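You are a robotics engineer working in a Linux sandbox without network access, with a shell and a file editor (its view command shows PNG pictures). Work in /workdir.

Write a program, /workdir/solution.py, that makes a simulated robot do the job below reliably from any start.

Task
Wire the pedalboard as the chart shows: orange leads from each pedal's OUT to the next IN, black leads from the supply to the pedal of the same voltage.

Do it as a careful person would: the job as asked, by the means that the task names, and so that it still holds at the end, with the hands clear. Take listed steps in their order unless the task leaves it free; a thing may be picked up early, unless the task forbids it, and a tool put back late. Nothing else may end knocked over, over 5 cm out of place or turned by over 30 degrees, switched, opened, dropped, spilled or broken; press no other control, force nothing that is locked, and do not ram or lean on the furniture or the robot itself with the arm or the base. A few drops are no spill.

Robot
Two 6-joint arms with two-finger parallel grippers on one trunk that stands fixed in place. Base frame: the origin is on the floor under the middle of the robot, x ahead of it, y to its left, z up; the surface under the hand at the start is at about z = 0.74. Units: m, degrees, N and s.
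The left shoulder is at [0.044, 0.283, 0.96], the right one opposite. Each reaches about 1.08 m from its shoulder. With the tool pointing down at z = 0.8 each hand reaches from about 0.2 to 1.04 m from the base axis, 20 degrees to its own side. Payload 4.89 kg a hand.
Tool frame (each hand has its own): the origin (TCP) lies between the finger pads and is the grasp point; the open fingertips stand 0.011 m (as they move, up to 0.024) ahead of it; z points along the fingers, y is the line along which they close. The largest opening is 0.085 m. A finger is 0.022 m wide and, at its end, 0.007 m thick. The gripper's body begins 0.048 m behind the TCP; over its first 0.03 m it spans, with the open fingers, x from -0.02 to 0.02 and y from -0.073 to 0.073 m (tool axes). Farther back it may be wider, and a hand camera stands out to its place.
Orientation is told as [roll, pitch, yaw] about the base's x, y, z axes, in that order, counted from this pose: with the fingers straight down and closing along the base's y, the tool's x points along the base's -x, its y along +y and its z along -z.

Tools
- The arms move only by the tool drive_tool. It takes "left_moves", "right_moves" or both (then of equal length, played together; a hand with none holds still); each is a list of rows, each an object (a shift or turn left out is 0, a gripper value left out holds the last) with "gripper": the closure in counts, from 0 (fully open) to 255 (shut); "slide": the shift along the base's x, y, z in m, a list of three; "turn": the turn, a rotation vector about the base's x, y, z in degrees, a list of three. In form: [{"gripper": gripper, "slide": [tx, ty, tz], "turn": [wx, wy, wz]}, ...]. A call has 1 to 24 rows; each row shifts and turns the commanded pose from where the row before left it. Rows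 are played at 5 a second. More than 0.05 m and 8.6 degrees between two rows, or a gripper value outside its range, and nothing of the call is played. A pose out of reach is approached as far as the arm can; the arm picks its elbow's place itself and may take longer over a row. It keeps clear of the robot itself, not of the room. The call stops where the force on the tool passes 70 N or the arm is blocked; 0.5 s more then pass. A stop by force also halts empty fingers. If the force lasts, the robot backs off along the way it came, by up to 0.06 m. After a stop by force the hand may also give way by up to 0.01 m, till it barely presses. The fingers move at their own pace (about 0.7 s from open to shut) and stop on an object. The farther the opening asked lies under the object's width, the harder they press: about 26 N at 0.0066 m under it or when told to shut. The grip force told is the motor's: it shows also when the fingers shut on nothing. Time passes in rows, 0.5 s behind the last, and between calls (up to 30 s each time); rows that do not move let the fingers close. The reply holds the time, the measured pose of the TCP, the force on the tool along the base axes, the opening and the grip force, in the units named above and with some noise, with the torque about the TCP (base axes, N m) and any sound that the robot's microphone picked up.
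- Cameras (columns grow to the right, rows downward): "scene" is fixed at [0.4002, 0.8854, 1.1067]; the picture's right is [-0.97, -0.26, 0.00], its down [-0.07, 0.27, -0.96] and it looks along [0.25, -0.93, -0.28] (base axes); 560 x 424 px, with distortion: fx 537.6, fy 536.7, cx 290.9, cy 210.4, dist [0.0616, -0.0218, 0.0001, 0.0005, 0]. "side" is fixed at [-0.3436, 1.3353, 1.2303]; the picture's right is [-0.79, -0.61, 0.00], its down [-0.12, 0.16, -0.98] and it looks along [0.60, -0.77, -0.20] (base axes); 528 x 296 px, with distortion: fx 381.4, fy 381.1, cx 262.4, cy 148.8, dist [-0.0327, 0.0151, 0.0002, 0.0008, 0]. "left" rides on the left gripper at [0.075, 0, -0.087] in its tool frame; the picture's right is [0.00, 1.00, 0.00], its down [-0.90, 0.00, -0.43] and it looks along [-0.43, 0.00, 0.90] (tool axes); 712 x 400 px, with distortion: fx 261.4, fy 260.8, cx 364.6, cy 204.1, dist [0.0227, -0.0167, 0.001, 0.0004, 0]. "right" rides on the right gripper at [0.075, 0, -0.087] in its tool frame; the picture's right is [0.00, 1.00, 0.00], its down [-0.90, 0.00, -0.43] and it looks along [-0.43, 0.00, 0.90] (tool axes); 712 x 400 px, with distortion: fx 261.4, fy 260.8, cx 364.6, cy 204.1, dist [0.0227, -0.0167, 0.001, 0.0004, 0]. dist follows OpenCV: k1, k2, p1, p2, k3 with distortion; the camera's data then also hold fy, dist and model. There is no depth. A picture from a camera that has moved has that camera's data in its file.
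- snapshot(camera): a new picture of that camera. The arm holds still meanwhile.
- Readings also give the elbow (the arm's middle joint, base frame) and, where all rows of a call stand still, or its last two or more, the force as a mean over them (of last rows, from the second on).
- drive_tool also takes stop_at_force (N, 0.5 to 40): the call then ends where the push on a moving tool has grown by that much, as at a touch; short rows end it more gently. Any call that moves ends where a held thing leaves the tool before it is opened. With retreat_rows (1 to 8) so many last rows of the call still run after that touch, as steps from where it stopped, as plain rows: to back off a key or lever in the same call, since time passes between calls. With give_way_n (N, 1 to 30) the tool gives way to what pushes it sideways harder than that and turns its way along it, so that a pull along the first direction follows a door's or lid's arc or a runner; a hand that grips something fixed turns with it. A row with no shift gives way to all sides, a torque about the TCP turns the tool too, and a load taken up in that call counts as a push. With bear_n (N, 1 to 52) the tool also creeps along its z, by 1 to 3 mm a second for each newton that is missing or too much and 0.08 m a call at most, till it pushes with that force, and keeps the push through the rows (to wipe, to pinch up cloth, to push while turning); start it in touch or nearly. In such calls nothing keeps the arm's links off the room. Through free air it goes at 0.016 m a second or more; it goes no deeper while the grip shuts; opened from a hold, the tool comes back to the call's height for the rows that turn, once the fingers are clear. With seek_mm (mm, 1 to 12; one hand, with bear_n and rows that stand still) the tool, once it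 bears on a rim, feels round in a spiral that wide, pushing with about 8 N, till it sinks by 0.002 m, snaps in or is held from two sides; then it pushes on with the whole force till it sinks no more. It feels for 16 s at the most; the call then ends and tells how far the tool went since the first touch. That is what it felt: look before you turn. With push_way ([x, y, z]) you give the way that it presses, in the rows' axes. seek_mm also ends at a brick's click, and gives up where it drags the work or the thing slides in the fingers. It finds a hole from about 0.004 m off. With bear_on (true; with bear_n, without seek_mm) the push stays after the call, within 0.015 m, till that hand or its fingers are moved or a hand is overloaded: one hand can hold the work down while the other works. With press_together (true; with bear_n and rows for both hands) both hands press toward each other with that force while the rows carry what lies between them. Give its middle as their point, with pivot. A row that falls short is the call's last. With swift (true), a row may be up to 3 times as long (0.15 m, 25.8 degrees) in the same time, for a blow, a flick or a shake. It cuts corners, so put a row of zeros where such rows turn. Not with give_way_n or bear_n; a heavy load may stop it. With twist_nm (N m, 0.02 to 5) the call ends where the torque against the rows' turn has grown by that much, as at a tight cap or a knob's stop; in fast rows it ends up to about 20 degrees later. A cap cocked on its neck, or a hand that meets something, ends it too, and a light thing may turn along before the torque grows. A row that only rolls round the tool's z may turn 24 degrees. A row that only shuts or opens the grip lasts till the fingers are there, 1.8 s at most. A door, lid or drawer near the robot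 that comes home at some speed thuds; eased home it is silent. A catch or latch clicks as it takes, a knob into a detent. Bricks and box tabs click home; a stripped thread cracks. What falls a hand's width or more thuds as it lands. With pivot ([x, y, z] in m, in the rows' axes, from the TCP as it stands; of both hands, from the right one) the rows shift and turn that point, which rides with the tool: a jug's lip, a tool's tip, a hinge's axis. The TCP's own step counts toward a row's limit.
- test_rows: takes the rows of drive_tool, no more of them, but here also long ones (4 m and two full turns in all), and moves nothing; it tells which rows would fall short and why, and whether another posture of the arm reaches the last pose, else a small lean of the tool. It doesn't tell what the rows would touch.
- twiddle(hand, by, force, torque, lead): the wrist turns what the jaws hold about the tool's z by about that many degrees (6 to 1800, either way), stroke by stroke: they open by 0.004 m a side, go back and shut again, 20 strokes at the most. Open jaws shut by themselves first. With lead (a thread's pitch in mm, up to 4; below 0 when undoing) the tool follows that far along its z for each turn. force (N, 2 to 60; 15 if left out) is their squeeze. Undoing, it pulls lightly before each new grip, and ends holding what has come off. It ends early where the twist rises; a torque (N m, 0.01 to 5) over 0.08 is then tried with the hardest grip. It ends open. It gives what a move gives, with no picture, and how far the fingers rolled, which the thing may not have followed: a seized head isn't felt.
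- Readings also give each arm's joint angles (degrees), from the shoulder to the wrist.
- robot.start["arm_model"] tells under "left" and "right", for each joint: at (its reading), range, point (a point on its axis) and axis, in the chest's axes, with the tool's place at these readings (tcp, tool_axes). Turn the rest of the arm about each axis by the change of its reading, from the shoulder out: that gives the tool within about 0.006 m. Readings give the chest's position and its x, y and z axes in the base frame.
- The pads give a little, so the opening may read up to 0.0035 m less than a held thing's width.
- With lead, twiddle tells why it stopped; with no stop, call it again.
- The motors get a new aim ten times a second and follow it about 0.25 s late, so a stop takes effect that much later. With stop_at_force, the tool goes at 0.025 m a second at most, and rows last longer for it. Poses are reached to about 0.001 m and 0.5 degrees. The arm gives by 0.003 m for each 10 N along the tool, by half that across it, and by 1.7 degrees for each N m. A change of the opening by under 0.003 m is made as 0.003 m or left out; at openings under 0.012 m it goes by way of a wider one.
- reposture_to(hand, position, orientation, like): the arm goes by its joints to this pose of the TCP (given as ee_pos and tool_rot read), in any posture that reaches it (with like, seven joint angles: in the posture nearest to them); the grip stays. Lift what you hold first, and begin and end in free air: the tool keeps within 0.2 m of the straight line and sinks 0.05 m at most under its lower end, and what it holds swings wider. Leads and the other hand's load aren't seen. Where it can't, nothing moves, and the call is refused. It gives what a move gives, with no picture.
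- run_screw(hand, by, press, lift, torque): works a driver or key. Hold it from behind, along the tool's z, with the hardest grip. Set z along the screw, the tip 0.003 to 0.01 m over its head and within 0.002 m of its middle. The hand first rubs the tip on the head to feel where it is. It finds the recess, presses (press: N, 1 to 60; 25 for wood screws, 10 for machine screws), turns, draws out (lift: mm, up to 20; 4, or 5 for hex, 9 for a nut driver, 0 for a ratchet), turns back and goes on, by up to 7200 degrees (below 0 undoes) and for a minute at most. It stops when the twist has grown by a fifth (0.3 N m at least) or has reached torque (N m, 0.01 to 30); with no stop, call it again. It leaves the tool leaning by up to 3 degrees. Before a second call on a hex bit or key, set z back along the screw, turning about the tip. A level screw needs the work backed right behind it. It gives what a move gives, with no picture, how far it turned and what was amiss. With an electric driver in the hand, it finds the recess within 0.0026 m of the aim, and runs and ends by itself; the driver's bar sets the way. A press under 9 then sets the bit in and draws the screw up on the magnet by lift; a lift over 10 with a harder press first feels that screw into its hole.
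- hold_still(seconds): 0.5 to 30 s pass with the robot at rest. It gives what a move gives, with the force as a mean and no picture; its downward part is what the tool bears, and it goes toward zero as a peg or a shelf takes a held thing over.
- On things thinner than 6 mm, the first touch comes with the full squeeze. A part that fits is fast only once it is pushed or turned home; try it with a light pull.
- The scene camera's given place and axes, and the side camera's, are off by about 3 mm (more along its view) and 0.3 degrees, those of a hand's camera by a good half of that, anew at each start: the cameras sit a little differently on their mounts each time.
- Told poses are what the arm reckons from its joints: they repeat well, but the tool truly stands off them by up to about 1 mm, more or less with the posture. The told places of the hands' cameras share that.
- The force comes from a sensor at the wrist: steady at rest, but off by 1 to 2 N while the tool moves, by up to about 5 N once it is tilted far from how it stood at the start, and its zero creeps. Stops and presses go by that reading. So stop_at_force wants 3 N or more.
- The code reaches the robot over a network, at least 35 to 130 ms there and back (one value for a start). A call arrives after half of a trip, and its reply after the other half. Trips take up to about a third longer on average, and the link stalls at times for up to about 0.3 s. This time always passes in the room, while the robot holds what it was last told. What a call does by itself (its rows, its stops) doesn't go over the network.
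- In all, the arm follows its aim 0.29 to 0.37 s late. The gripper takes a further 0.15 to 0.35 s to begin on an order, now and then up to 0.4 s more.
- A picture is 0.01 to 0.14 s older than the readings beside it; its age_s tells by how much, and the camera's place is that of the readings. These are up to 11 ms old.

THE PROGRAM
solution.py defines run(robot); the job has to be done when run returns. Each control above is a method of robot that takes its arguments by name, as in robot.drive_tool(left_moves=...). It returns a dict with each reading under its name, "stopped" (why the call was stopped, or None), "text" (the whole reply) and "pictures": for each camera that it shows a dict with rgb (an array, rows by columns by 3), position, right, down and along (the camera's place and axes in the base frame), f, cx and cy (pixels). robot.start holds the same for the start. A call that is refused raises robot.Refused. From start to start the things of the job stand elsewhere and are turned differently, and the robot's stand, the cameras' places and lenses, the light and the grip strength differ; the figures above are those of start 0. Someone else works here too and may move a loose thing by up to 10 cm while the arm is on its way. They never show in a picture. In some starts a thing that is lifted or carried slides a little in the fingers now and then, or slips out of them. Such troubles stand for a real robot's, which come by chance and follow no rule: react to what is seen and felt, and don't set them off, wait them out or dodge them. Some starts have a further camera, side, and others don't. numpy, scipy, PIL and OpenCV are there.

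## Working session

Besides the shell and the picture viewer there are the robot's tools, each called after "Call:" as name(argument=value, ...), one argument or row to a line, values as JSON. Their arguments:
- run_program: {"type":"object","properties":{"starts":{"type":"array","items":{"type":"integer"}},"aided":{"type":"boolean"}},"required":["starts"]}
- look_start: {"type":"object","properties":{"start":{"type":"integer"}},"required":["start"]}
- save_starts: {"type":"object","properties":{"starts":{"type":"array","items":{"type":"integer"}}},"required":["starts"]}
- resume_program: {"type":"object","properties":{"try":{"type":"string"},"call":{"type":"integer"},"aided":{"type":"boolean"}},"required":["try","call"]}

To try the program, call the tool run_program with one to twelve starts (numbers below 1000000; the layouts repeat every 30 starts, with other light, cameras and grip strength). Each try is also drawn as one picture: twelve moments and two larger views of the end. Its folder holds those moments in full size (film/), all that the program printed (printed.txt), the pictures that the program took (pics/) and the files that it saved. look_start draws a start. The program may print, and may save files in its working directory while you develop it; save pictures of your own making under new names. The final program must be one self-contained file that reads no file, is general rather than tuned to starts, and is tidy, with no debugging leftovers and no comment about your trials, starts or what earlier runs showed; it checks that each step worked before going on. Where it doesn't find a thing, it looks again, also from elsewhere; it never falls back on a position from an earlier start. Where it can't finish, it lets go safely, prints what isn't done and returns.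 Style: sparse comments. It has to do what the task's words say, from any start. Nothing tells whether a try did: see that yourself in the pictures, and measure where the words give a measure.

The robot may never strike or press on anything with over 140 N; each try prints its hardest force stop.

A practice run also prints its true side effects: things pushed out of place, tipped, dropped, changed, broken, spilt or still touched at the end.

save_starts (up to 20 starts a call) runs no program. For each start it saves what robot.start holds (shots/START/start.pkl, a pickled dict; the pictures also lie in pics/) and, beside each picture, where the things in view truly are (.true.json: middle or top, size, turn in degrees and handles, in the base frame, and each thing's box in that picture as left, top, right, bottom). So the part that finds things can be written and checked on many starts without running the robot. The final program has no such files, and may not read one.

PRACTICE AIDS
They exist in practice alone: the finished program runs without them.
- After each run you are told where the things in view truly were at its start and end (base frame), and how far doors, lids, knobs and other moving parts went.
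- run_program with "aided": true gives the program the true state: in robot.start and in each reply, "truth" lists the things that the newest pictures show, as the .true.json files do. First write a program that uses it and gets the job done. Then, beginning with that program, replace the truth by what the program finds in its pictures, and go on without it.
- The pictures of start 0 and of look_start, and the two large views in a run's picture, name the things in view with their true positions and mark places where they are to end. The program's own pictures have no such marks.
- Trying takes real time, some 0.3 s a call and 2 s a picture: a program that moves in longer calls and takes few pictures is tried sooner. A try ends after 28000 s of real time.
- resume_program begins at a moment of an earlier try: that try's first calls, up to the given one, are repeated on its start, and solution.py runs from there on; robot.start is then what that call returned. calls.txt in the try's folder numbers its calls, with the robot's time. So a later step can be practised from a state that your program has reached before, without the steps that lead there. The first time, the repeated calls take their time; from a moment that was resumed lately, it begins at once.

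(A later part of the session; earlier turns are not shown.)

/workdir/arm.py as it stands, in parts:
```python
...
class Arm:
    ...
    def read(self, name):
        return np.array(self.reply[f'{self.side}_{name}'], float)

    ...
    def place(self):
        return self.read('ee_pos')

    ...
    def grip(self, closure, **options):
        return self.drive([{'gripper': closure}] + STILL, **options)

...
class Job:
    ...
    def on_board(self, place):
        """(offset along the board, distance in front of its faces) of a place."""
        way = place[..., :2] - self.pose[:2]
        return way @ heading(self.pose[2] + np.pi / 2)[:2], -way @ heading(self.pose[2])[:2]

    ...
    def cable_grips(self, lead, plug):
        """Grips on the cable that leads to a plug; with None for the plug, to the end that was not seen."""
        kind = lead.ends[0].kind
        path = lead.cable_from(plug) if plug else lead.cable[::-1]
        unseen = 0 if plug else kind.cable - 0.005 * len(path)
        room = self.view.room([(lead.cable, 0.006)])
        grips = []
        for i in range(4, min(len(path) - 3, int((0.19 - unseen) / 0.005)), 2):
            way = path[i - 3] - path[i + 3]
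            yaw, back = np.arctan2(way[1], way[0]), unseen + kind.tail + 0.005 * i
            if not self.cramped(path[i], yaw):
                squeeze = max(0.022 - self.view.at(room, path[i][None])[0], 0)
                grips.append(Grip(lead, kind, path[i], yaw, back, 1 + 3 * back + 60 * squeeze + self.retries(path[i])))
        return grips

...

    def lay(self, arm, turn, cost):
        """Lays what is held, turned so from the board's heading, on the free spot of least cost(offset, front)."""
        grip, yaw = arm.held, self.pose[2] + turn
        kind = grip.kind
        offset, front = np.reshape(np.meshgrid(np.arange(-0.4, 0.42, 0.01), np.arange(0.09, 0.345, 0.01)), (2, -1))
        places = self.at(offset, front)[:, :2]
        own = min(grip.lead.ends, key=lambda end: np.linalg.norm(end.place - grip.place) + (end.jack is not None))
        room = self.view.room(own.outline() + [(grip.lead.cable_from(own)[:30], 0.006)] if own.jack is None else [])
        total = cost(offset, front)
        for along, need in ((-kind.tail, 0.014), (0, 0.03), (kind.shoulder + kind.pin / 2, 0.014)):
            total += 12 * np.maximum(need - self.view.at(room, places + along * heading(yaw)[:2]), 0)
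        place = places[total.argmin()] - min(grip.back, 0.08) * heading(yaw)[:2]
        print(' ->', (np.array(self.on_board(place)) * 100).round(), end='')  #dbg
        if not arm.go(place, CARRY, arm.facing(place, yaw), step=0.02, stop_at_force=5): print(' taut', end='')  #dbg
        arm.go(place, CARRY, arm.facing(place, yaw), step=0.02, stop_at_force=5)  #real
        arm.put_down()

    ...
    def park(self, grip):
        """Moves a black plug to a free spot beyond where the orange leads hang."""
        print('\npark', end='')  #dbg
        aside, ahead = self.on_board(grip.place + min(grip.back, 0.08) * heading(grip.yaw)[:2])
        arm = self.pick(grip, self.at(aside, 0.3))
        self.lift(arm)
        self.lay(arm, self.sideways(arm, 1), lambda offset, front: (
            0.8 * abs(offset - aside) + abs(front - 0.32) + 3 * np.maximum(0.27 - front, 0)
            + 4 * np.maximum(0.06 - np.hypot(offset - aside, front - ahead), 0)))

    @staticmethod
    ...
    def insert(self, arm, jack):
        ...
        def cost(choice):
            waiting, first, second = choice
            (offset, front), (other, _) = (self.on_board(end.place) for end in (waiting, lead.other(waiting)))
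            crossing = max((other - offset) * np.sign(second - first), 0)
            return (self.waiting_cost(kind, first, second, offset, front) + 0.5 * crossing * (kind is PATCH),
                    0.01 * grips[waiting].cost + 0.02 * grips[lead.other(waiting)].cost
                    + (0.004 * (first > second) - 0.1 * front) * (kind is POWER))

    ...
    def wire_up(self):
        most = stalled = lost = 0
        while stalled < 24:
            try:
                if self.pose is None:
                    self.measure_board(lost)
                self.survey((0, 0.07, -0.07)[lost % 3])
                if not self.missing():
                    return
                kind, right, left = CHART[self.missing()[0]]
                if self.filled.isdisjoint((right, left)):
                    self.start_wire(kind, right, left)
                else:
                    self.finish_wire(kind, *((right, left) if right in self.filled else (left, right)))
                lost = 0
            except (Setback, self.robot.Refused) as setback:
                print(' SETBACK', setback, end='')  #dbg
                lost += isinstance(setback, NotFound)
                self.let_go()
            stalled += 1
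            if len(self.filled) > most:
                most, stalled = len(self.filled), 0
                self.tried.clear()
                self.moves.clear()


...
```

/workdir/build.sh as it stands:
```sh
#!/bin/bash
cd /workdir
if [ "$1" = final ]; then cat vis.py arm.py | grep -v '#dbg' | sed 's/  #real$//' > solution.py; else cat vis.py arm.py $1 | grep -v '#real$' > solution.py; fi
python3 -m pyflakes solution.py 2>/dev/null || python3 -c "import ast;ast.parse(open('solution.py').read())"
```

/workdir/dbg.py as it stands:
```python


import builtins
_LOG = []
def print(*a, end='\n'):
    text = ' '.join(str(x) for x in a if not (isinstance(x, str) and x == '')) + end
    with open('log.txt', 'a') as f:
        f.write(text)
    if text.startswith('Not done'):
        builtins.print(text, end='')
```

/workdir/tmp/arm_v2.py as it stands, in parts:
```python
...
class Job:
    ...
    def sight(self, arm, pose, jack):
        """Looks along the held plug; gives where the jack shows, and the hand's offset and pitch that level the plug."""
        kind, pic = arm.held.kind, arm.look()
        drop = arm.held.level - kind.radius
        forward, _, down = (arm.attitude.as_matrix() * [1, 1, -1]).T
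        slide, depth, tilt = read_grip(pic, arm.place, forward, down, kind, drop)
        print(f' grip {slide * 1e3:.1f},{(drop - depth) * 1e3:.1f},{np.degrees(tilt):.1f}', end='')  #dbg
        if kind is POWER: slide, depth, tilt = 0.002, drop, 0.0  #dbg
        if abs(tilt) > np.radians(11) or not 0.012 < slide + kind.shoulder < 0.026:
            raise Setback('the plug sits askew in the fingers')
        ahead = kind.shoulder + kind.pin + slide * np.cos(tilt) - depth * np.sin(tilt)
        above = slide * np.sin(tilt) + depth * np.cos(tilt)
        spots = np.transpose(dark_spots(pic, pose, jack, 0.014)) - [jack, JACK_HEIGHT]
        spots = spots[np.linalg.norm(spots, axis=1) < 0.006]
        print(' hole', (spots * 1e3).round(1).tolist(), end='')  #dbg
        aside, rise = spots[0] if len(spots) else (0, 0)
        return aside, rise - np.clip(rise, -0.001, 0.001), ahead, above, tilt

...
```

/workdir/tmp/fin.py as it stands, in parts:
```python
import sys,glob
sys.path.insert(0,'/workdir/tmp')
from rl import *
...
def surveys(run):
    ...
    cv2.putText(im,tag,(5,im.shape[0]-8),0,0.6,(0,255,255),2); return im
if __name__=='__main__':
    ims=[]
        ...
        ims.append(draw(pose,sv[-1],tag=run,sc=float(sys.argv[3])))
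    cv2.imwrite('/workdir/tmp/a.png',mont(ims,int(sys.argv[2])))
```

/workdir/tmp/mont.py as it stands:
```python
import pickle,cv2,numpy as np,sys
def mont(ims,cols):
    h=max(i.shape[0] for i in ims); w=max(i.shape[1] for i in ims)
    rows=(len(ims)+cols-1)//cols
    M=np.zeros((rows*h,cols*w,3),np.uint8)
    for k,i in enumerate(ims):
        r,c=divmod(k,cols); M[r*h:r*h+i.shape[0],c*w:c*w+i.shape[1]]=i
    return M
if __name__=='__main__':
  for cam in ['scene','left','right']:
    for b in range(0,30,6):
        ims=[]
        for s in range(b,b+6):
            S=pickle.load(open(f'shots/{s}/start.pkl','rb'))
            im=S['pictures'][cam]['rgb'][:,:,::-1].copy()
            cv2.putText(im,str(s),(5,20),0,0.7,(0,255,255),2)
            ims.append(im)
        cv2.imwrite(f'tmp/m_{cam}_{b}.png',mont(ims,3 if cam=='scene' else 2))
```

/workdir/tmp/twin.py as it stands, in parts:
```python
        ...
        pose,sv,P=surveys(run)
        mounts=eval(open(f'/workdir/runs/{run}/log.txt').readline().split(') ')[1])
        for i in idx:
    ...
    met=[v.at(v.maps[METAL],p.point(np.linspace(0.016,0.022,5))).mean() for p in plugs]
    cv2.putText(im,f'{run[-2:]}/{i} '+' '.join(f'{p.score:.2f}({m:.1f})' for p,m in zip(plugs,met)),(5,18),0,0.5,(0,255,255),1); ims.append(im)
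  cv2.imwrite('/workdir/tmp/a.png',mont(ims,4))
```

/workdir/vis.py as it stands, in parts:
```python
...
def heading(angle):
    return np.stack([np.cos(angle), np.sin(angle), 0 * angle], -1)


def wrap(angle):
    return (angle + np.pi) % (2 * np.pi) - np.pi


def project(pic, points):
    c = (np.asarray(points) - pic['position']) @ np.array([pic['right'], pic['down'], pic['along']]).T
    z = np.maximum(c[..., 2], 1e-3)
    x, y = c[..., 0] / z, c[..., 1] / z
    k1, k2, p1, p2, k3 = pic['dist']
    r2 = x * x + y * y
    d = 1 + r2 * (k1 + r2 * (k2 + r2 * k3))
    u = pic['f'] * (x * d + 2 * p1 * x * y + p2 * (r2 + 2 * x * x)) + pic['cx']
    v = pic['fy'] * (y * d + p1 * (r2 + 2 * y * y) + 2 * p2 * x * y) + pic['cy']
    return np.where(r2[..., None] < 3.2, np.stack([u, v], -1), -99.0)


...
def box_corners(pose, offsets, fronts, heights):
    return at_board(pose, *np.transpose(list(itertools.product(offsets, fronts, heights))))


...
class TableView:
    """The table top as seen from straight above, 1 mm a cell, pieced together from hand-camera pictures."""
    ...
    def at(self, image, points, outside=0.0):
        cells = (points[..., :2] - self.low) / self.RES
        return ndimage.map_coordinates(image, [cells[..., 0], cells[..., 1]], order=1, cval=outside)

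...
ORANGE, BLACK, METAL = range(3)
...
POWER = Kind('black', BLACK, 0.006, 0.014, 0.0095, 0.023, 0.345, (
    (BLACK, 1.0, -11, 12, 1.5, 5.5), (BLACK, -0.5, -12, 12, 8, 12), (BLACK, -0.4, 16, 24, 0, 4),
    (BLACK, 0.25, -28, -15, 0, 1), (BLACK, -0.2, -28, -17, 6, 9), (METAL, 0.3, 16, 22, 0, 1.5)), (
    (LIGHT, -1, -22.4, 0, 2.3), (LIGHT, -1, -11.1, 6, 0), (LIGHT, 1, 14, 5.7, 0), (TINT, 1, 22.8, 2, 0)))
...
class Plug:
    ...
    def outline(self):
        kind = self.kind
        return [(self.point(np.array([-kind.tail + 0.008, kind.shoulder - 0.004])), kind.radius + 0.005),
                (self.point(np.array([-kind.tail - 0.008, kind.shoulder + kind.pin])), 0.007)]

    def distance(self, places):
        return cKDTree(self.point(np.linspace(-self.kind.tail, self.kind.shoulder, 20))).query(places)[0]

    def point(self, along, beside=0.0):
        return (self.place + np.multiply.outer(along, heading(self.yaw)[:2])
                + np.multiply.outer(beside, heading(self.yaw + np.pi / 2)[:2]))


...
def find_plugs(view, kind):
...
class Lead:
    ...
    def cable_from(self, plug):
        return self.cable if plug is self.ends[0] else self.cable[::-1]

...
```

```bash
cd /workdir; cat tmp/rl.py; cat > tmp/regr.py <<'EOF'
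import sys,time,importlib
sys.path.insert(0,'/workdir/tmp')
from fin import *
import vis as N, vis_v5 as O
def fix(run,pics_):
    mounts=eval(open(f'/workdir/runs/{run}/log.txt').readline().split(') ')[1])
    out=[]
    for k,p in enumerate(pics_):
        q=dict(p); q['position']=p['position']+np.array(mounts[k%2])@np.array([p['right'],p['down'],p['along']]); out.append(q)
    return out
def board(run):
    l=open(f'/workdir/runs/{run}/log.txt').readline()
    a,b=[np.array([float(x) for x in s.split()]) for s in (l.split('[')[1].split(']')[0],l.split('[')[2].split(']')[0])]
    return (a+b)/2
def view_of(run,s):
    pose=board(run); x,y=pose[:2]
    hid=[box_corners(pose, (-0.258, 0.27), (0.009, -0.3), (0, 0.016)),box_corners(pose, (-0.25, 0.262), (0.002, -0.3), (0, 0.08))]
    return TableView(fix(run,s),(x - 0.43, y - 0.58), (x + 0.18, y + 0.62),hid)
if __name__=='__main__':
  ims=[]
  for run in sys.argv[1].split(','):
    pose,sv,P=surveys(run)
    for i in range(0,len(sv),int(sys.argv[2])):
        v=view_of(run,sv[i]); wa=cv2.blur(v.wood,(140,140))
        for kn,ko in ((N.PATCH,O.PATCH),(N.POWER,O.POWER)):
            t=time.time(); a=N.find_plugs(v,kn); t1=time.time(); b=O.find_plugs(v,ko); t2=time.time()
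            a,b=[[p for p in l if v.at(wa,p.place[None])[0]>0.15] for l in (a,b)]
            same=lambda p,q: np.linalg.norm(p.place-q.place)<0.004 and abs(wrap(p.yaw-q.yaw))<0.15
            na=[p for p in a if not any(same(p,q) for q in b)]; nb=[p for p in b if not any(same(p,q) for q in a)]
            print(run[-3:],i,kn.name,len(a),len(b),f'{t1-t:.2f} {t2-t1:.2f}','min',f'{min([p.score for p in a if p not in na],default=0):.2f}','new',[f'{p.score:.2f}' for p in na],'old',[f'{p.score:.2f}' for p in nb])
            done=[]
            for p in na+nb:
                if any(np.linalg.norm(p.place-d)<0.03 for d in done): continue
                done.append(p.place)
                sc=2.5; lo=p.place-0.045; c0=np.round((lo-v.low)/v.RES).astype(int)
                if c0.min()<0: continue
                crop=v.rgb[c0[0]:c0[0]+90,c0[1]:c0[1]+90]
                if crop.shape[:2]!=(90,90): continue
                im=cv2.resize((255*(np.clip(crop,0,255)/255)**0.7).astype('u1')[...,::-1].copy(),None,fx=sc,fy=sc,interpolation=cv2.INTER_CUBIC)
                c=lambda q:tuple(int(x) for x in (((q-v.low)/v.RES-c0+0.5)*sc)[::-1])
                for l,col in ((b,(255,0,255)),(a,(0,255,0))):
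                    for q in l: cv2.arrowedLine(im,c(q.point(-0.014)),c(q.point(0.022)),col,1)
                im=im[::-1,::-1].copy()
                near=lambda l:' '.join(f'{q.score:.2f}' for q in l if np.linalg.norm(q.place-p.place)<0.03)
                cv2.putText(im,f'{run[-2:]}/{i} n {near(a)}',(3,14),0,0.45,(0,255,0),1); cv2.putText(im,f'o {near(b)}',(3,215),0,0.45,(255,0,255),1)
                ims.append(im)
  print(len(ims)); pickle.dump(ims,open('/workdir/tmp/regr.pkl','wb'))
  cv2.imwrite('/workdir/tmp/a.png',mont(ims[:48],8))
EOF
time python3 tmp/regr.py 034_start51,034_start54,034_start55,034_start89,034_start94,034_start97,034_start99,034_start126 4 | tail -120
```

```text
import sys,glob,json,cv2,numpy as np,pickle,time
sys.path.insert(0,'/workdir')
from mont import mont
np.set_printoptions(suppress=True,linewidth=200)
def pics(run):
    out={}
    for f in sorted(glob.glob(f"/workdir/runs/{run}/pics/*.png"),key=lambda f:(int(f.split("/")[-1].split("_")[0]),f)):
        try: p=json.load(open(f[:-4]+'.json'))
        except Exception: continue
        p={k:(np.array(v) if isinstance(v,list) else v) for k,v in p.items()}
        p['rgb']=cv2.imread(f)[...,::-1].copy(); out[f.split('/')[-1][:-4]]=p
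    return out
t51 0 orange 6 6 0.20 0.08 min 1.11 new [] old []
t51 0 black 6 6 0.22 0.13 min 1.09 new [] old []
t51 4 orange 6 6 0.20 0.10 min 1.07 new [] old []
t51 4 black 6 6 0.23 0.12 min 1.05 new [] old []
t51 8 orange 5 5 0.30 0.16 min 1.07 new [] old []
t51 8 black 6 6 0.22 0.11 min 0.87 new [] old []
t51 12 orange 3 3 0.33 0.18 min 1.25 new [] old []
t51 12 black 6 6 0.20 0.11 min 1.17 new [] old []
t51 16 orange 3 3 0.24 0.13 min 0.90 new [] old []
t51 16 black 6 6 0.20 0.11 min 1.20 new [] old []
t51 20 orange 3 3 0.28 0.16 min 0.90 new [] old []
t51 20 black 4 5 0.16 0.10 min 0.85 new [] old ['0.88']
t54 0 orange 6 6 0.30 0.13 min 1.24 new [] old []
t54 0 black 6 6 0.23 0.12 min 1.02 new [] old []
t54 4 orange 6 6 0.25 0.11 min 1.24 new [] old []
t54 4 black 6 6 0.20 0.11 min 1.12 new [] old []
t54 8 orange 6 6 0.22 0.12 min 0.89 new [] old []
t54 8 black 5 6 0.22 0.13 min 0.81 new [] old ['0.91']
t54 12 orange 5 5 0.25 0.13 min 0.87 new [] old []
t54 12 black 6 7 0.25 0.13 min 0.86 new [] old ['0.91']
t54 16 orange 3 3 0.22 0.11 min 0.86 new [] old []
t54 16 black 5 5 0.16 0.09 min 0.80 new [] old []
t54 20 orange 3 3 0.25 0.15 min 0.83 new [] old []
t54 20 black 1 3 0.11 0.07 min 1.32 new [] old ['0.88', '0.80']
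t55 0 orange 6 6 0.19 0.08 min 1.35 new [] old []
t55 0 black 5 5 0.21 0.11 min 1.07 new [] old []
t55 4 orange 6 6 0.18 0.09 min 1.36 new [] old []
t55 4 black 6 6 0.22 0.12 min 1.14 new [] old []
t55 8 orange 6 6 0.18 0.08 min 0.85 new [] old []
t55 8 black 6 6 0.22 0.11 min 1.25 new [] old []
t55 12 orange 3 3 0.22 0.12 min 0.89 new [] old []
t55 12 black 6 6 0.18 0.10 min 1.23 new [] old []
t55 16 orange 5 5 0.22 0.13 min 0.83 new [] old []
t55 16 black 5 6 0.22 0.11 min 1.19 new [] old ['0.86']
t55 20 orange 4 4 0.23 0.12 min 0.82 new [] old []
t55 20 black 3 4 0.14 0.09 min 0.83 new [] old ['0.85']
t89 0 orange 6 6 0.16 0.07 min 1.24 new [] old []
t89 0 black 6 6 0.17 0.09 min 1.23 new [] old []
t89 4 orange 6 6 0.15 0.07 min 1.29 new [] old []
t89 4 black 6 6 0.17 0.09 min 1.09 new [] old []
t89 8 orange 5 5 0.14 0.07 min 1.13 new [] old []
t89 8 black 6 6 0.17 0.09 min 1.04 new [] old []
t89 12 orange 2 2 0.13 0.08 min 1.38 new [] old []
t89 12 black 6 6 0.16 0.08 min 1.11 new [] old []
t89 16 orange 0 0 0.10 0.07 min 0.00 new [] old []
t89 16 black 5 5 0.18 0.10 min 1.30 new [] old []
t89 20 orange 0 0 0.14 0.09 min 0.00 new [] old []
t89 20 black 1 1 0.05 0.03 min 1.33 new [] old []
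t94 0 orange 6 6 0.15 0.07 min 1.37 new [] old []
t94 0 black 6 6 0.14 0.07 min 1.24 new [] old []
t94 4 orange 6 6 0.14 0.06 min 1.36 new [] old []
t94 4 black 6 6 0.14 0.07 min 1.16 new [] old []
t94 8 orange 4 4 0.13 0.06 min 1.39 new [] old []
t94 8 black 6 6 0.15 0.08 min 1.15 new [] old []
t94 12 orange 2 2 0.11 0.06 min 1.26 new [] old []
t94 12 black 6 6 0.16 0.09 min 1.11 new [] old []
t94 16 orange 0 0 0.09 0.06 min 0.00 new [] old []
t94 16 black 4 4 0.11 0.06 min 1.14 new [] old []
t94 20 orange 0 0 0.14 0.09 min 0.00 new [] old []
t94 20 black 0 1 0.05 0.04 min 0.00 new [] old ['0.80']
t97 0 orange 6 6 0.15 0.07 min 1.33 new [] old []
t97 0 black 6 7 0.13 0.07 min 1.18 new [] old ['0.82']
t97 4 orange 6 6 0.16 0.08 min 1.33 new [] old []
t97 4 black 6 6 0.15 0.08 min 1.19 new [] old []
t97 8 orange 5 5 0.14 0.07 min 1.08 new [] old []
t97 8 black 0 1 0.07 0.04 min 0.00 new [] old ['0.92']
t97 12 orange 4 4 0.11 0.05 min 1.24 new [] old []
t97 12 black 7 6 0.14 0.08 min 1.31 new ['0.83'] old []
t97 16 orange 1 1 0.08 0.05 min 1.28 new [] old []
t97 16 black 7 6 0.12 0.06 min 1.29 new ['0.84'] old []
t97 20 orange 0 0 0.07 0.05 min 0.00 new [] old []
t97 20 black 4 5 0.09 0.05 min 1.37 new ['0.82'] old ['0.86', '0.85']
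t99 0 orange 6 6 0.15 0.07 min 1.24 new [] old []
t99 0 black 6 6 0.12 0.06 min 1.13 new [] old []
t99 4 orange 6 6 0.12 0.05 min 1.26 new [] old []
t99 4 black 6 6 0.16 0.09 min 1.08 new [] old []
t99 8 orange 6 6 0.19 0.09 min 0.81 new [] old []
t99 8 black 6 6 0.14 0.08 min 1.08 new [] old []
t99 12 orange 4 4 0.11 0.05 min 1.29 new [] old []
t99 12 black 6 6 0.16 0.10 min 1.05 new [] old []
t99 16 orange 2 2 0.13 0.08 min 0.80 new [] old []
t99 16 black 6 6 0.15 0.09 min 1.04 new [] old []
t99 20 orange 0 0 0.11 0.06 min 0.00 new [] old []
t99 20 black 3 5 0.10 0.07 min 1.26 new [] old ['0.88', '0.82']
126 0 orange 6 6 0.16 0.08 min 1.30 new [] old []
126 0 black 6 6 0.14 0.08 min 1.18 new [] old []
126 4 orange 6 6 0.10 0.05 min 1.28 new [] old []
126 4 black 6 6 0.14 0.08 min 1.03 new [] old []
126 8 orange 5 5 0.10 0.05 min 1.27 new [] old []
126 8 black 6 6 0.13 0.07 min 1.04 new [] old []
126 12 orange 2 2 0.14 0.08 min 1.36 new [] old []
126 12 black 7 7 0.14 0.07 min 0.82 new [] old []
126 16 orange 0 0 0.14 0.08 min 0.00 new [] old []
126 16 black 6 6 0.12 0.06 min 1.05 new [] old []
126 20 orange 0 0 0.17 0.10 min 0.00 new [] old []
126 20 black 2 4 0.09 0.05 min 1.05 new [] old ['0.88', '0.87']
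17
real	0m57.175s
user	0m54.384s
sys	0m2.873s
```

View /workdir/tmp/a.png

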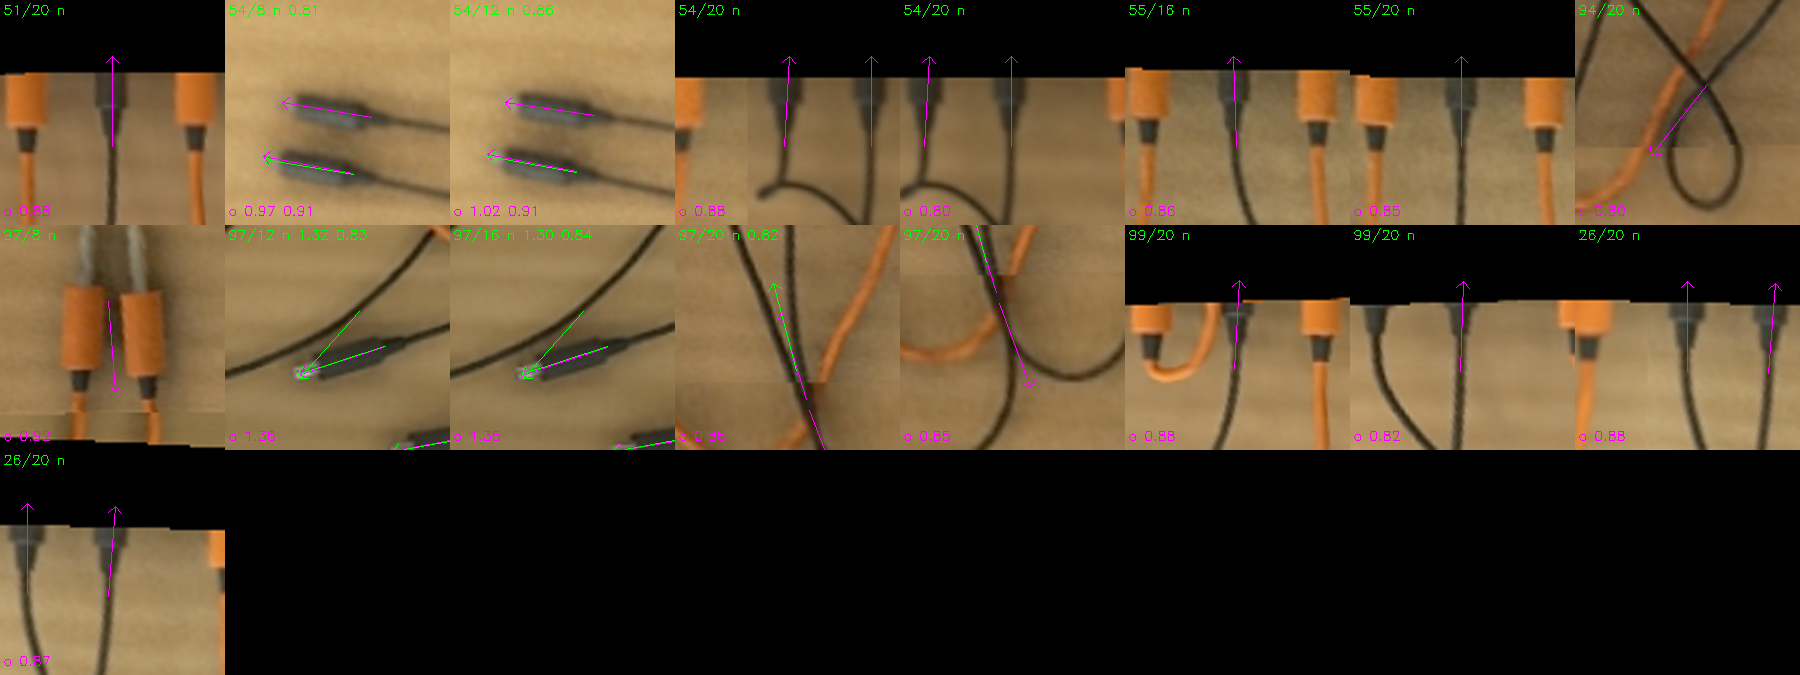

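```bash
cd /workdir; cat > tmp/glare.py <<'EOF'
import sys
sys.path.insert(0,'/workdir/tmp')
from regr import *
run='034_start54'; pose,sv,P=surveys(run)
ims=[]
for i in (8,16):
    v=view_of(run,sv[i]); b=O.find_plugs(v,O.POWER)
    print([(p.place.round(3),round(p.score,2)) for p in b])
    for p in sorted(b,key=lambda p:p.score)[:1]+b[:1]:
        c0=np.round((p.place-0.045-v.low)/v.RES).astype(int)
        sl=np.s_[c0[0]:c0[0]+90,c0[1]:c0[1]+90]
        for m in (v.rgb[sl][...,::-1],)+tuple(np.dstack([255*v.maps[k][sl]]*3) for k in (1,2)):
            ims.append(cv2.resize(np.clip(m,0,255).astype('u1'),None,fx=3,fy=3,interpolation=cv2.INTER_NEAREST)[::-1,::-1].copy())
        t=np.linspace(-0.012,0.012,25)
        for k in range(3): print(v.at(v.rgb[...,k],p.point(0*t,t)).round().astype(int))
cv2.imwrite('/workdir/tmp/a.png',mont(ims,6))
EOF
python3 tmp/glare.py
```

```text
[(array([ 0.313, -0.211]), np.float32(1.42)), (array([ 0.356, -0.21 ]), np.float32(1.36)), (array([0.316, 0.054]), np.float32(1.23)), (array([0.357, 0.031]), np.float32(1.23)), (array([0.688, 0.643]), np.float32(0.98)), (array([0.321, 0.457]), np.float32(0.97)), (array([0.343, 0.45 ]), np.float32(0.91))]
[147 142 137 130 120 109  94  75  57  46  43  49  58  64  69  70  68  67  69  78  85  87  87  92  93]
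[110 107 102  95  87  80  72  58  45  38  38  45  55  64  71  73  69  63  59  63  64  63  63  68  69]
[58 56 53 49 46 43 40 33 25 22 26 35 45 54 61 63 58 49 39 39 37 34 32 37 40]
[102  99  96  92  87  78  63  48  37  33  34  35  35  35  36  38  44  57  75  88  95 100 105 110 115]
[74 73 70 68 65 60 49 37 30 29 30 32 32 33 34 34 36 44 57 66 71 74 77 82 85]
[38 38 37 37 37 35 29 22 19 20 23 25 26 27 26 24 23 26 32 36 38 40 42 44 46]
[(array([ 0.3  , -0.197]), np.float32(1.32)), (array([0.317, 0.053]), np.float32(1.28)), (array([0.356, 0.032]), np.float32(1.24)), (array([0.688, 0.643]), np.float32(1.0)), (array([0.321, 0.457]), np.float32(0.98)), (array([0.343, 0.45 ]), np.float32(0.93))]
[146 139 131 123 116 106  91  71  54  45  45  49  55  62  66  68  68  68  72  81  88  91  92  96  98]
[108 102  96  90  84  78  67  52  40  34  36  43  52  61  67  70  67  63  61  65  68  67  67  70  72]
[59 55 50 47 45 43 37 28 22 22 26 35 44 52 58 61 56 48 42 43 41 38 35 37 38]
[106 102  99  97  93  86  73  55  43  39  39  38  36  33  31  31  34  44  58  71  78  84  88  92  97]
[79 76 74 73 71 66 56 43 35 32 34 34 32 29 26 25 27 34 45 55 60 64 67 69 72]
[44 42 40 40 41 39 34 25 21 21 25 25 24 21 17 16 16 20 27 32 34 35 36 38 40]
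```

View /workdir/tmp/a.png

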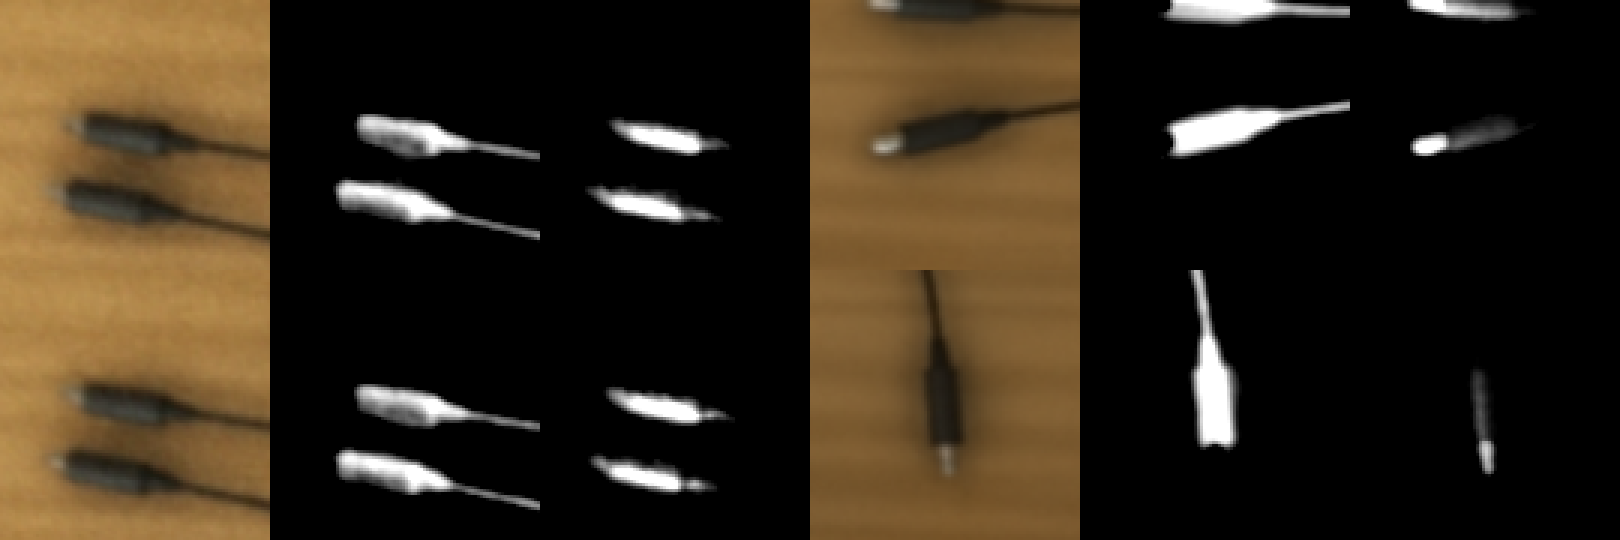

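```bash
cd /workdir; python3 - <<'EOF'
s=open('vis.py').read()
old='''    (BLACK, 1.0, -11, 12, 1.5, 5.5), (BLACK, -0.5, -12, 12, 8, 12), (BLACK, -0.4, 16, 24, 0, 4),
    (BLACK, 0.25, -28, -15, 0, 1), (BLACK, -0.2, -28, -17, 6, 9), (METAL, 0.3, 16, 22, 0, 1.5)), ('''
new='''    (BLACK, 1.0, -11, 12, 1.5, 5.5), (METAL, 0.25, -9, 7, 1.5, 5.5), (BLACK, -0.5, -12, 12, 8, 12),
    (BLACK, -0.4, 16, 24, 0, 4), (BLACK, 0.25, -28, -15, 0, 1), (BLACK, -0.2, -28, -17, 6, 9),
    (METAL, 0.3, 16, 22, 0, 1.5)), ('''
assert old in s
open('vis.py','w').write(s.replace(old,new))
EOF
time python3 tmp/regr.py 034_start51,034_start54,034_start55,034_start57,034_start58,034_start82,034_start91,034_start97,034_start99,023_start65,023_start68,023_start70,023_start73,023_start75,023_start77,023_start79 3 | grep black | grep -v "new \[\] old \[\]" | cut -c1-120
```

```text
t51 18 black 5 6 0.12 0.06 min 0.94 new [] old ['0.88']
t51 21 black 3 4 0.10 0.05 min 0.88 new [] old ['0.91']
t54 3 black 6 6 0.13 0.07 min 1.23 new ['1.08'] old ['0.97']
t54 18 black 3 4 0.09 0.05 min 0.90 new [] old ['0.86']
t54 21 black 0 1 0.06 0.04 min 0.00 new [] old ['0.85']
t55 18 black 5 7 0.12 0.06 min 0.88 new [] old ['0.81', '0.80']
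t55 21 black 2 3 0.09 0.05 min 0.87 new [] old ['0.84']
t57 18 black 5 6 0.12 0.06 min 1.29 new ['0.87'] old ['1.02', '0.88']
t57 21 black 3 6 0.10 0.05 min 0.90 new ['0.82'] old ['0.93', '0.93', '0.89', '0.85']
t58 6 black 6 6 0.13 0.06 min 1.06 new ['1.22'] old ['0.84']
t58 9 black 6 6 0.16 0.08 min 1.09 new ['1.25'] old ['0.84']
t58 12 black 6 6 0.14 0.07 min 1.18 new ['1.25'] old ['0.83']
t58 15 black 6 6 0.14 0.07 min 1.18 new ['1.23'] old ['0.83']
t58 18 black 6 6 0.15 0.07 min 1.19 new ['1.20'] old ['0.88']
t58 24 black 5 6 0.13 0.07 min 0.85 new [] old ['0.86']
t58 27 black 2 3 0.09 0.05 min 0.82 new [] old ['0.82']
t82 6 black 5 6 0.19 0.09 min 1.17 new [] old ['1.08']
t82 9 black 5 6 0.21 0.10 min 1.15 new [] old ['1.05']
t82 18 black 4 7 0.22 0.11 min 0.92 new [] old ['0.93', '0.92', '0.88']
t82 21 black 6 7 0.17 0.08 min 0.82 new ['1.22'] old ['0.90', '0.88']
t82 24 black 6 7 0.18 0.08 min 0.82 new ['1.24', '0.91'] old ['1.01', '0.93', '0.92']
t82 27 black 5 6 0.23 0.11 min 0.81 new ['1.22'] old ['0.92', '0.87']
t82 30 black 3 6 0.22 0.12 min 0.93 new ['0.86'] old ['0.98', '0.90', '0.86', '0.85']
t82 33 black 3 6 0.22 0.12 min 0.89 new [] old ['0.89', '0.84', '0.83']
t82 36 black 4 5 0.24 0.13 min 0.87 new ['1.12'] old ['0.88', '0.84']
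t82 39 black 4 7 0.25 0.14 min 0.87 new [] old ['0.87', '0.83', '0.82']
t82 42 black 3 4 0.14 0.08 min 0.87 new ['0.81'] old ['0.94', '0.88']
t91 3 black 5 6 0.20 0.09 min 1.19 new ['1.21'] old ['0.94', '0.87']
t91 12 black 6 6 0.22 0.09 min 1.20 new ['1.20'] old ['0.87']
t91 15 black 6 7 0.32 0.14 min 1.27 new ['1.22', '1.21'] old ['0.98', '0.87', '0.82']
t91 18 black 6 7 0.26 0.11 min 1.20 new [] old ['0.87']
t91 21 black 6 10 0.36 0.15 min 1.16 new [] old ['0.93', '0.92', '0.86', '0.85']
t91 24 black 6 6 0.28 0.12 min 1.18 new ['1.20'] old ['0.81']
t91 27 black 5 6 0.25 0.11 min 1.16 new ['1.22', '1.19'] old ['0.95', '0.87', '0.84']
t91 30 black 4 6 0.21 0.11 min 0.84 new ['1.20', '0.93'] old ['1.00', '0.88', '0.83', '0.82']
t91 33 black 4 6 0.22 0.12 min 0.83 new ['1.15'] old ['0.85', '0.83', '0.80']
t91 36 black 2 4 0.18 0.11 min 0.83 new [] old ['0.87', '0.82']
t97 0 black 6 7 0.17 0.08 min 1.20 new [] old ['0.82']
t97 6 black 7 6 0.21 0.10 min 1.35 new ['0.83'] old []
t97 9 black 7 8 0.25 0.11 min 1.34 new ['0.86'] old ['0.95', '0.80']
t97 12 black 7 6 0.21 0.10 min 1.34 new ['0.84'] old []
t97 15 black 7 6 0.18 0.08 min 1.05 new ['0.83'] old []
t97 18 black 6 5 0.15 0.07 min 1.34 new ['0.82'] old []
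t99 18 black 5 6 0.19 0.09 min 1.35 new [] old ['0.89']
t99 21 black 2 4 0.13 0.07 min 1.34 new [] old ['0.89', '0.81']
t65 21 black 5 6 0.17 0.07 min 0.91 new [] old ['0.89']
t65 24 black 3 4 0.13 0.07 min 0.87 new [] old ['0.90']
t68 15 black 5 6 0.22 0.11 min 1.31 new [] old ['0.88']
t68 18 black 4 6 0.22 0.11 min 0.83 new [] old ['0.84', '0.82']
t70 24 black 4 5 0.18 0.09 min 0.81 new [] old ['0.85']
t70 27 black 2 3 0.13 0.08 min 0.82 new ['0.80'] old ['0.84', '0.81']
t73 18 black 5 6 0.25 0.11 min 1.28 new [] old ['0.83']
t73 21 black 4 6 0.20 0.10 min 0.82 new ['0.82'] old ['0.96', '0.82', '0.81']
t75 18 black 5 6 0.25 0.11 min 0.89 new [] old ['0.90']
t75 21 black 2 5 0.26 0.14 min 1.25 new ['0.86'] old ['0.99', '0.94', '0.86', '0.82']
t77 18 black 5 6 0.19 0.08 min 0.87 new [] old ['0.84']
t77 21 black 3 5 0.18 0.13 min 0.83 new [] old ['0.84', '0.83']
t79 21 black 3 5 0.15 0.07 min 1.14 new [] old ['0.91', '0.85']
t79 24 black 0 2 0.24 0.13 min 0.00 new [] old ['0.89', '0.87']
real	3m2.180s
user	2m48.390s
sys	0m6.468s
```

View /workdir/tmp/a.png

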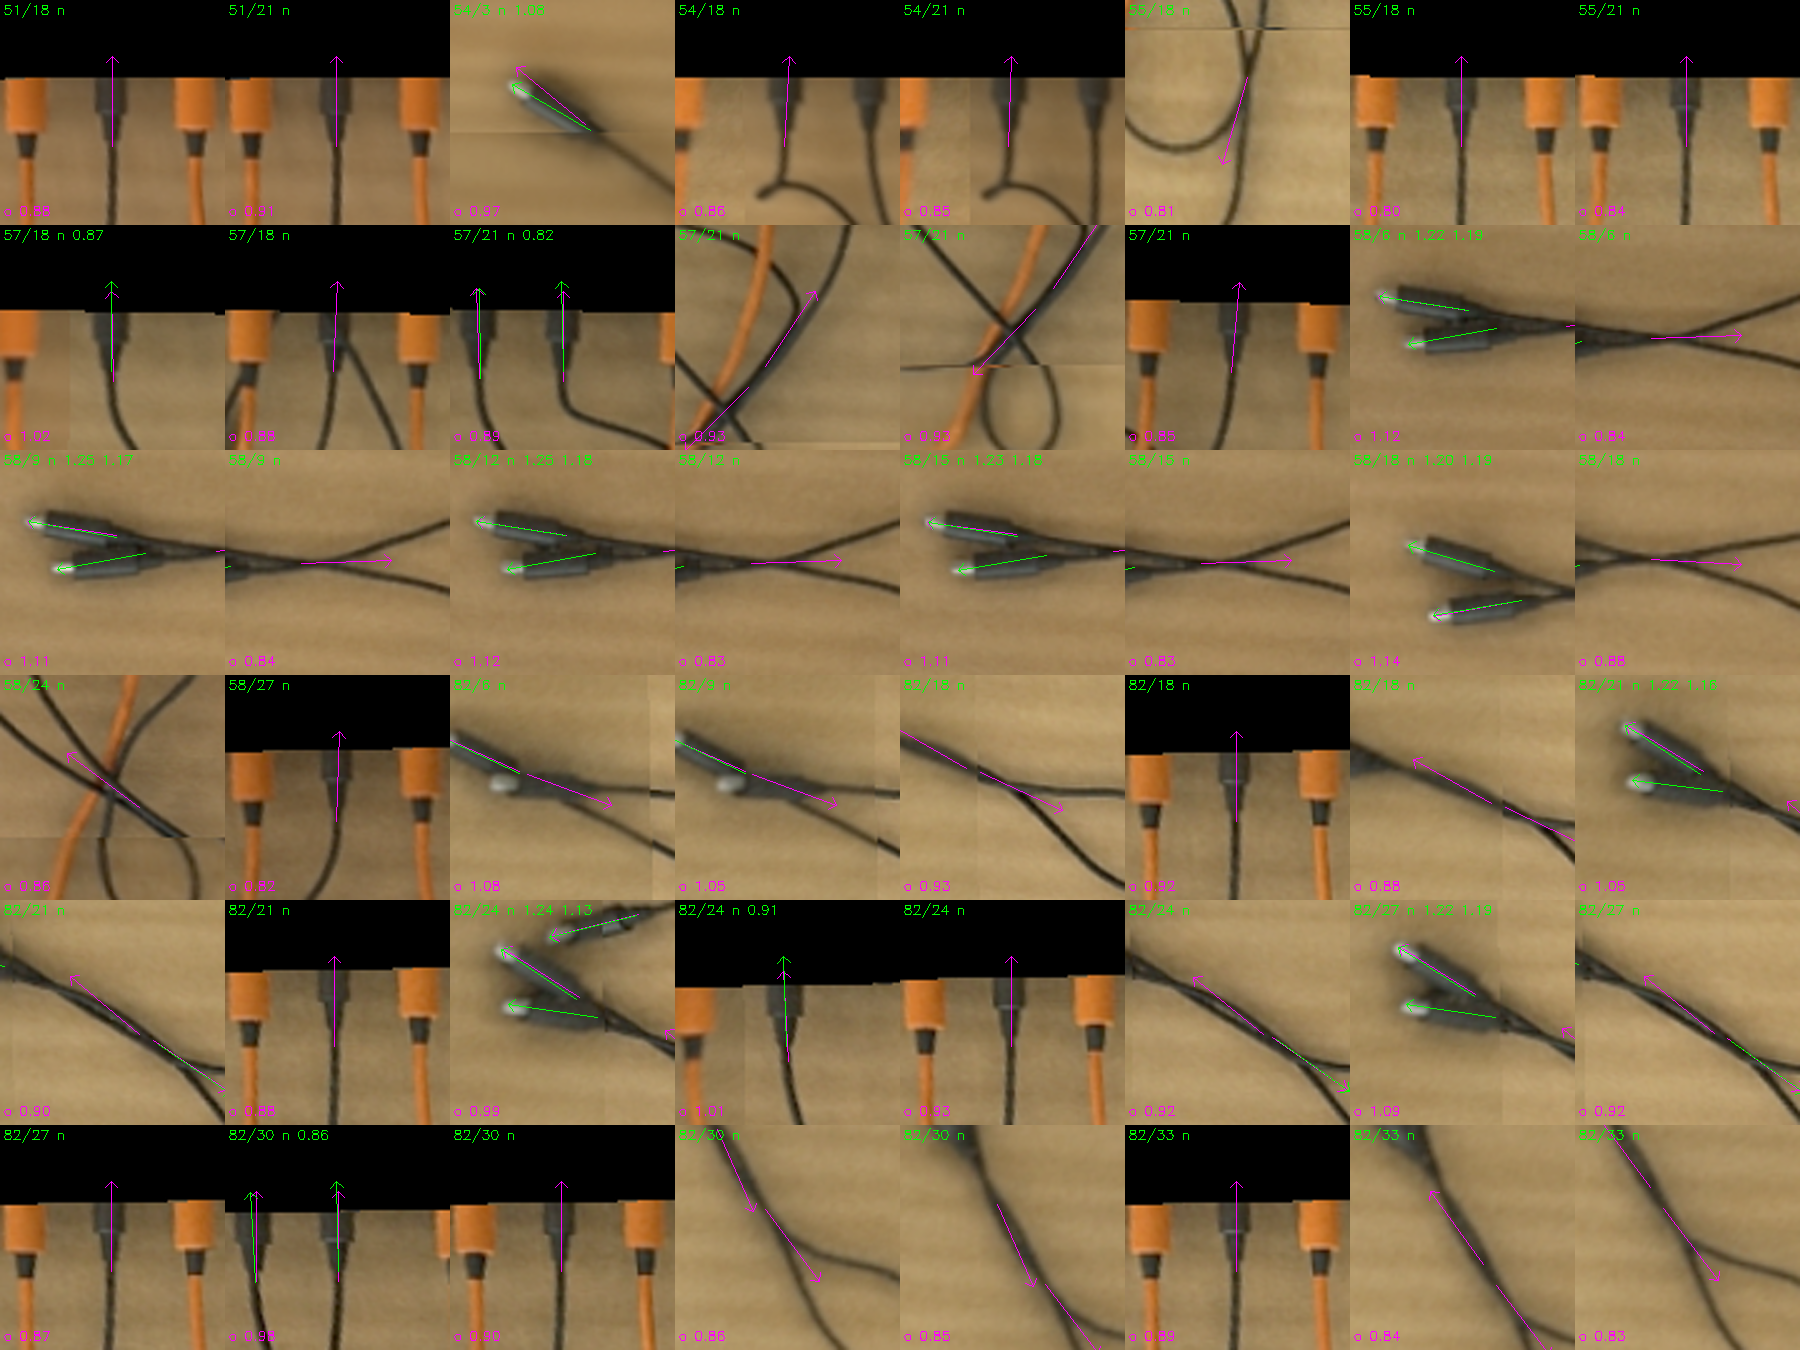

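```bash
cd /workdir; python3 - <<'EOF'
s=open('vis.py').read()
old="return cKDTree(self.point(np.linspace(-self.kind.tail, self.kind.shoulder, 20))).query(places)[0]"
new="return cKDTree(self.point(self.kind.shoulder * np.linspace(-1, 1, 15))).query(places)[0]"
assert old in s
open('vis.py','w').write(s.replace(old,new))

s=open('arm.py').read()
def rep(old,new):
    global s
    assert s.count(old)==1,old
    s=s.replace(old,new)
rep('''                squeeze = max(0.022 - self.view.at(room, path[i][None])[0], 0)
''','''                strand = np.linalg.norm(path[abs(np.arange(len(path)) - i) > 8] - path[i], axis=1).min()
                squeeze = max(0.022 - min(self.view.at(room, path[i][None])[0], strand), 0)
''')
rep('''    def lay(self, arm, turn, cost):
        """Lays what is held, turned so from the board's heading, on the free spot of least cost(offset, front)."""
''','''    def lay(self, arm, turn, cost, away=0.0):
        """Lays what is held, turned so from the board's heading, on the free spot of least cost(offset, front).

        The hand ends at least the distance away from where the plug lay.
        """
''')
rep('''        room = self.view.room(own.outline() + [(grip.lead.cable_from(own)[:30], 0.006)] if own.jack is None else [])
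        total = cost(offset, front)
''','''        cable = grip.lead.cable_from(own)
        room = self.view.room(own.outline() + [(cable[:30], 0.006)] if own.jack is None else [])
        hands = places - min(grip.back, 0.08) * heading(yaw)[:2]
        total = cost(offset, front) + 4 * np.maximum(away - np.linalg.norm(hands - own.place, axis=1), 0)
''')
rep('''        place = places[total.argmin()] - min(grip.back, 0.08) * heading(yaw)[:2]
''','''        if kind is POWER:
            # A plug laid across the far half of its own cable is later dragged along by the other plug.
            total += 0.12 * (cKDTree(cable[len(cable) // 2:]).query(np.linspace(grip.place, hands, 40))[0].min(0) < 0.006)
        place = hands[total.argmin()]
''')
rep('''        aside, ahead = self.on_board(grip.place + min(grip.back, 0.08) * heading(grip.yaw)[:2])
''','''        aside, _ = self.on_board(grip.place + min(grip.back, 0.08) * heading(grip.yaw)[:2])
''')
rep('''            0.8 * abs(offset - aside) + abs(front - 0.32) + 3 * np.maximum(0.27 - front, 0)
            + 4 * np.maximum(0.06 - np.hypot(offset - aside, front - ahead), 0)))
''','''            0.8 * abs(offset - aside) + abs(front - 0.33) + 3 * np.maximum(0.27 - front, 0)), grip.back + 0.06)
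''')
rep('stalled < 24','stalled < 40')
open('arm.py','w').write(s)
EOF
./build.sh dbg.py; time python3 tmp/twin.py
```

```text
real	0m7.510s
user	0m4.805s
sys	0m0.636s
```

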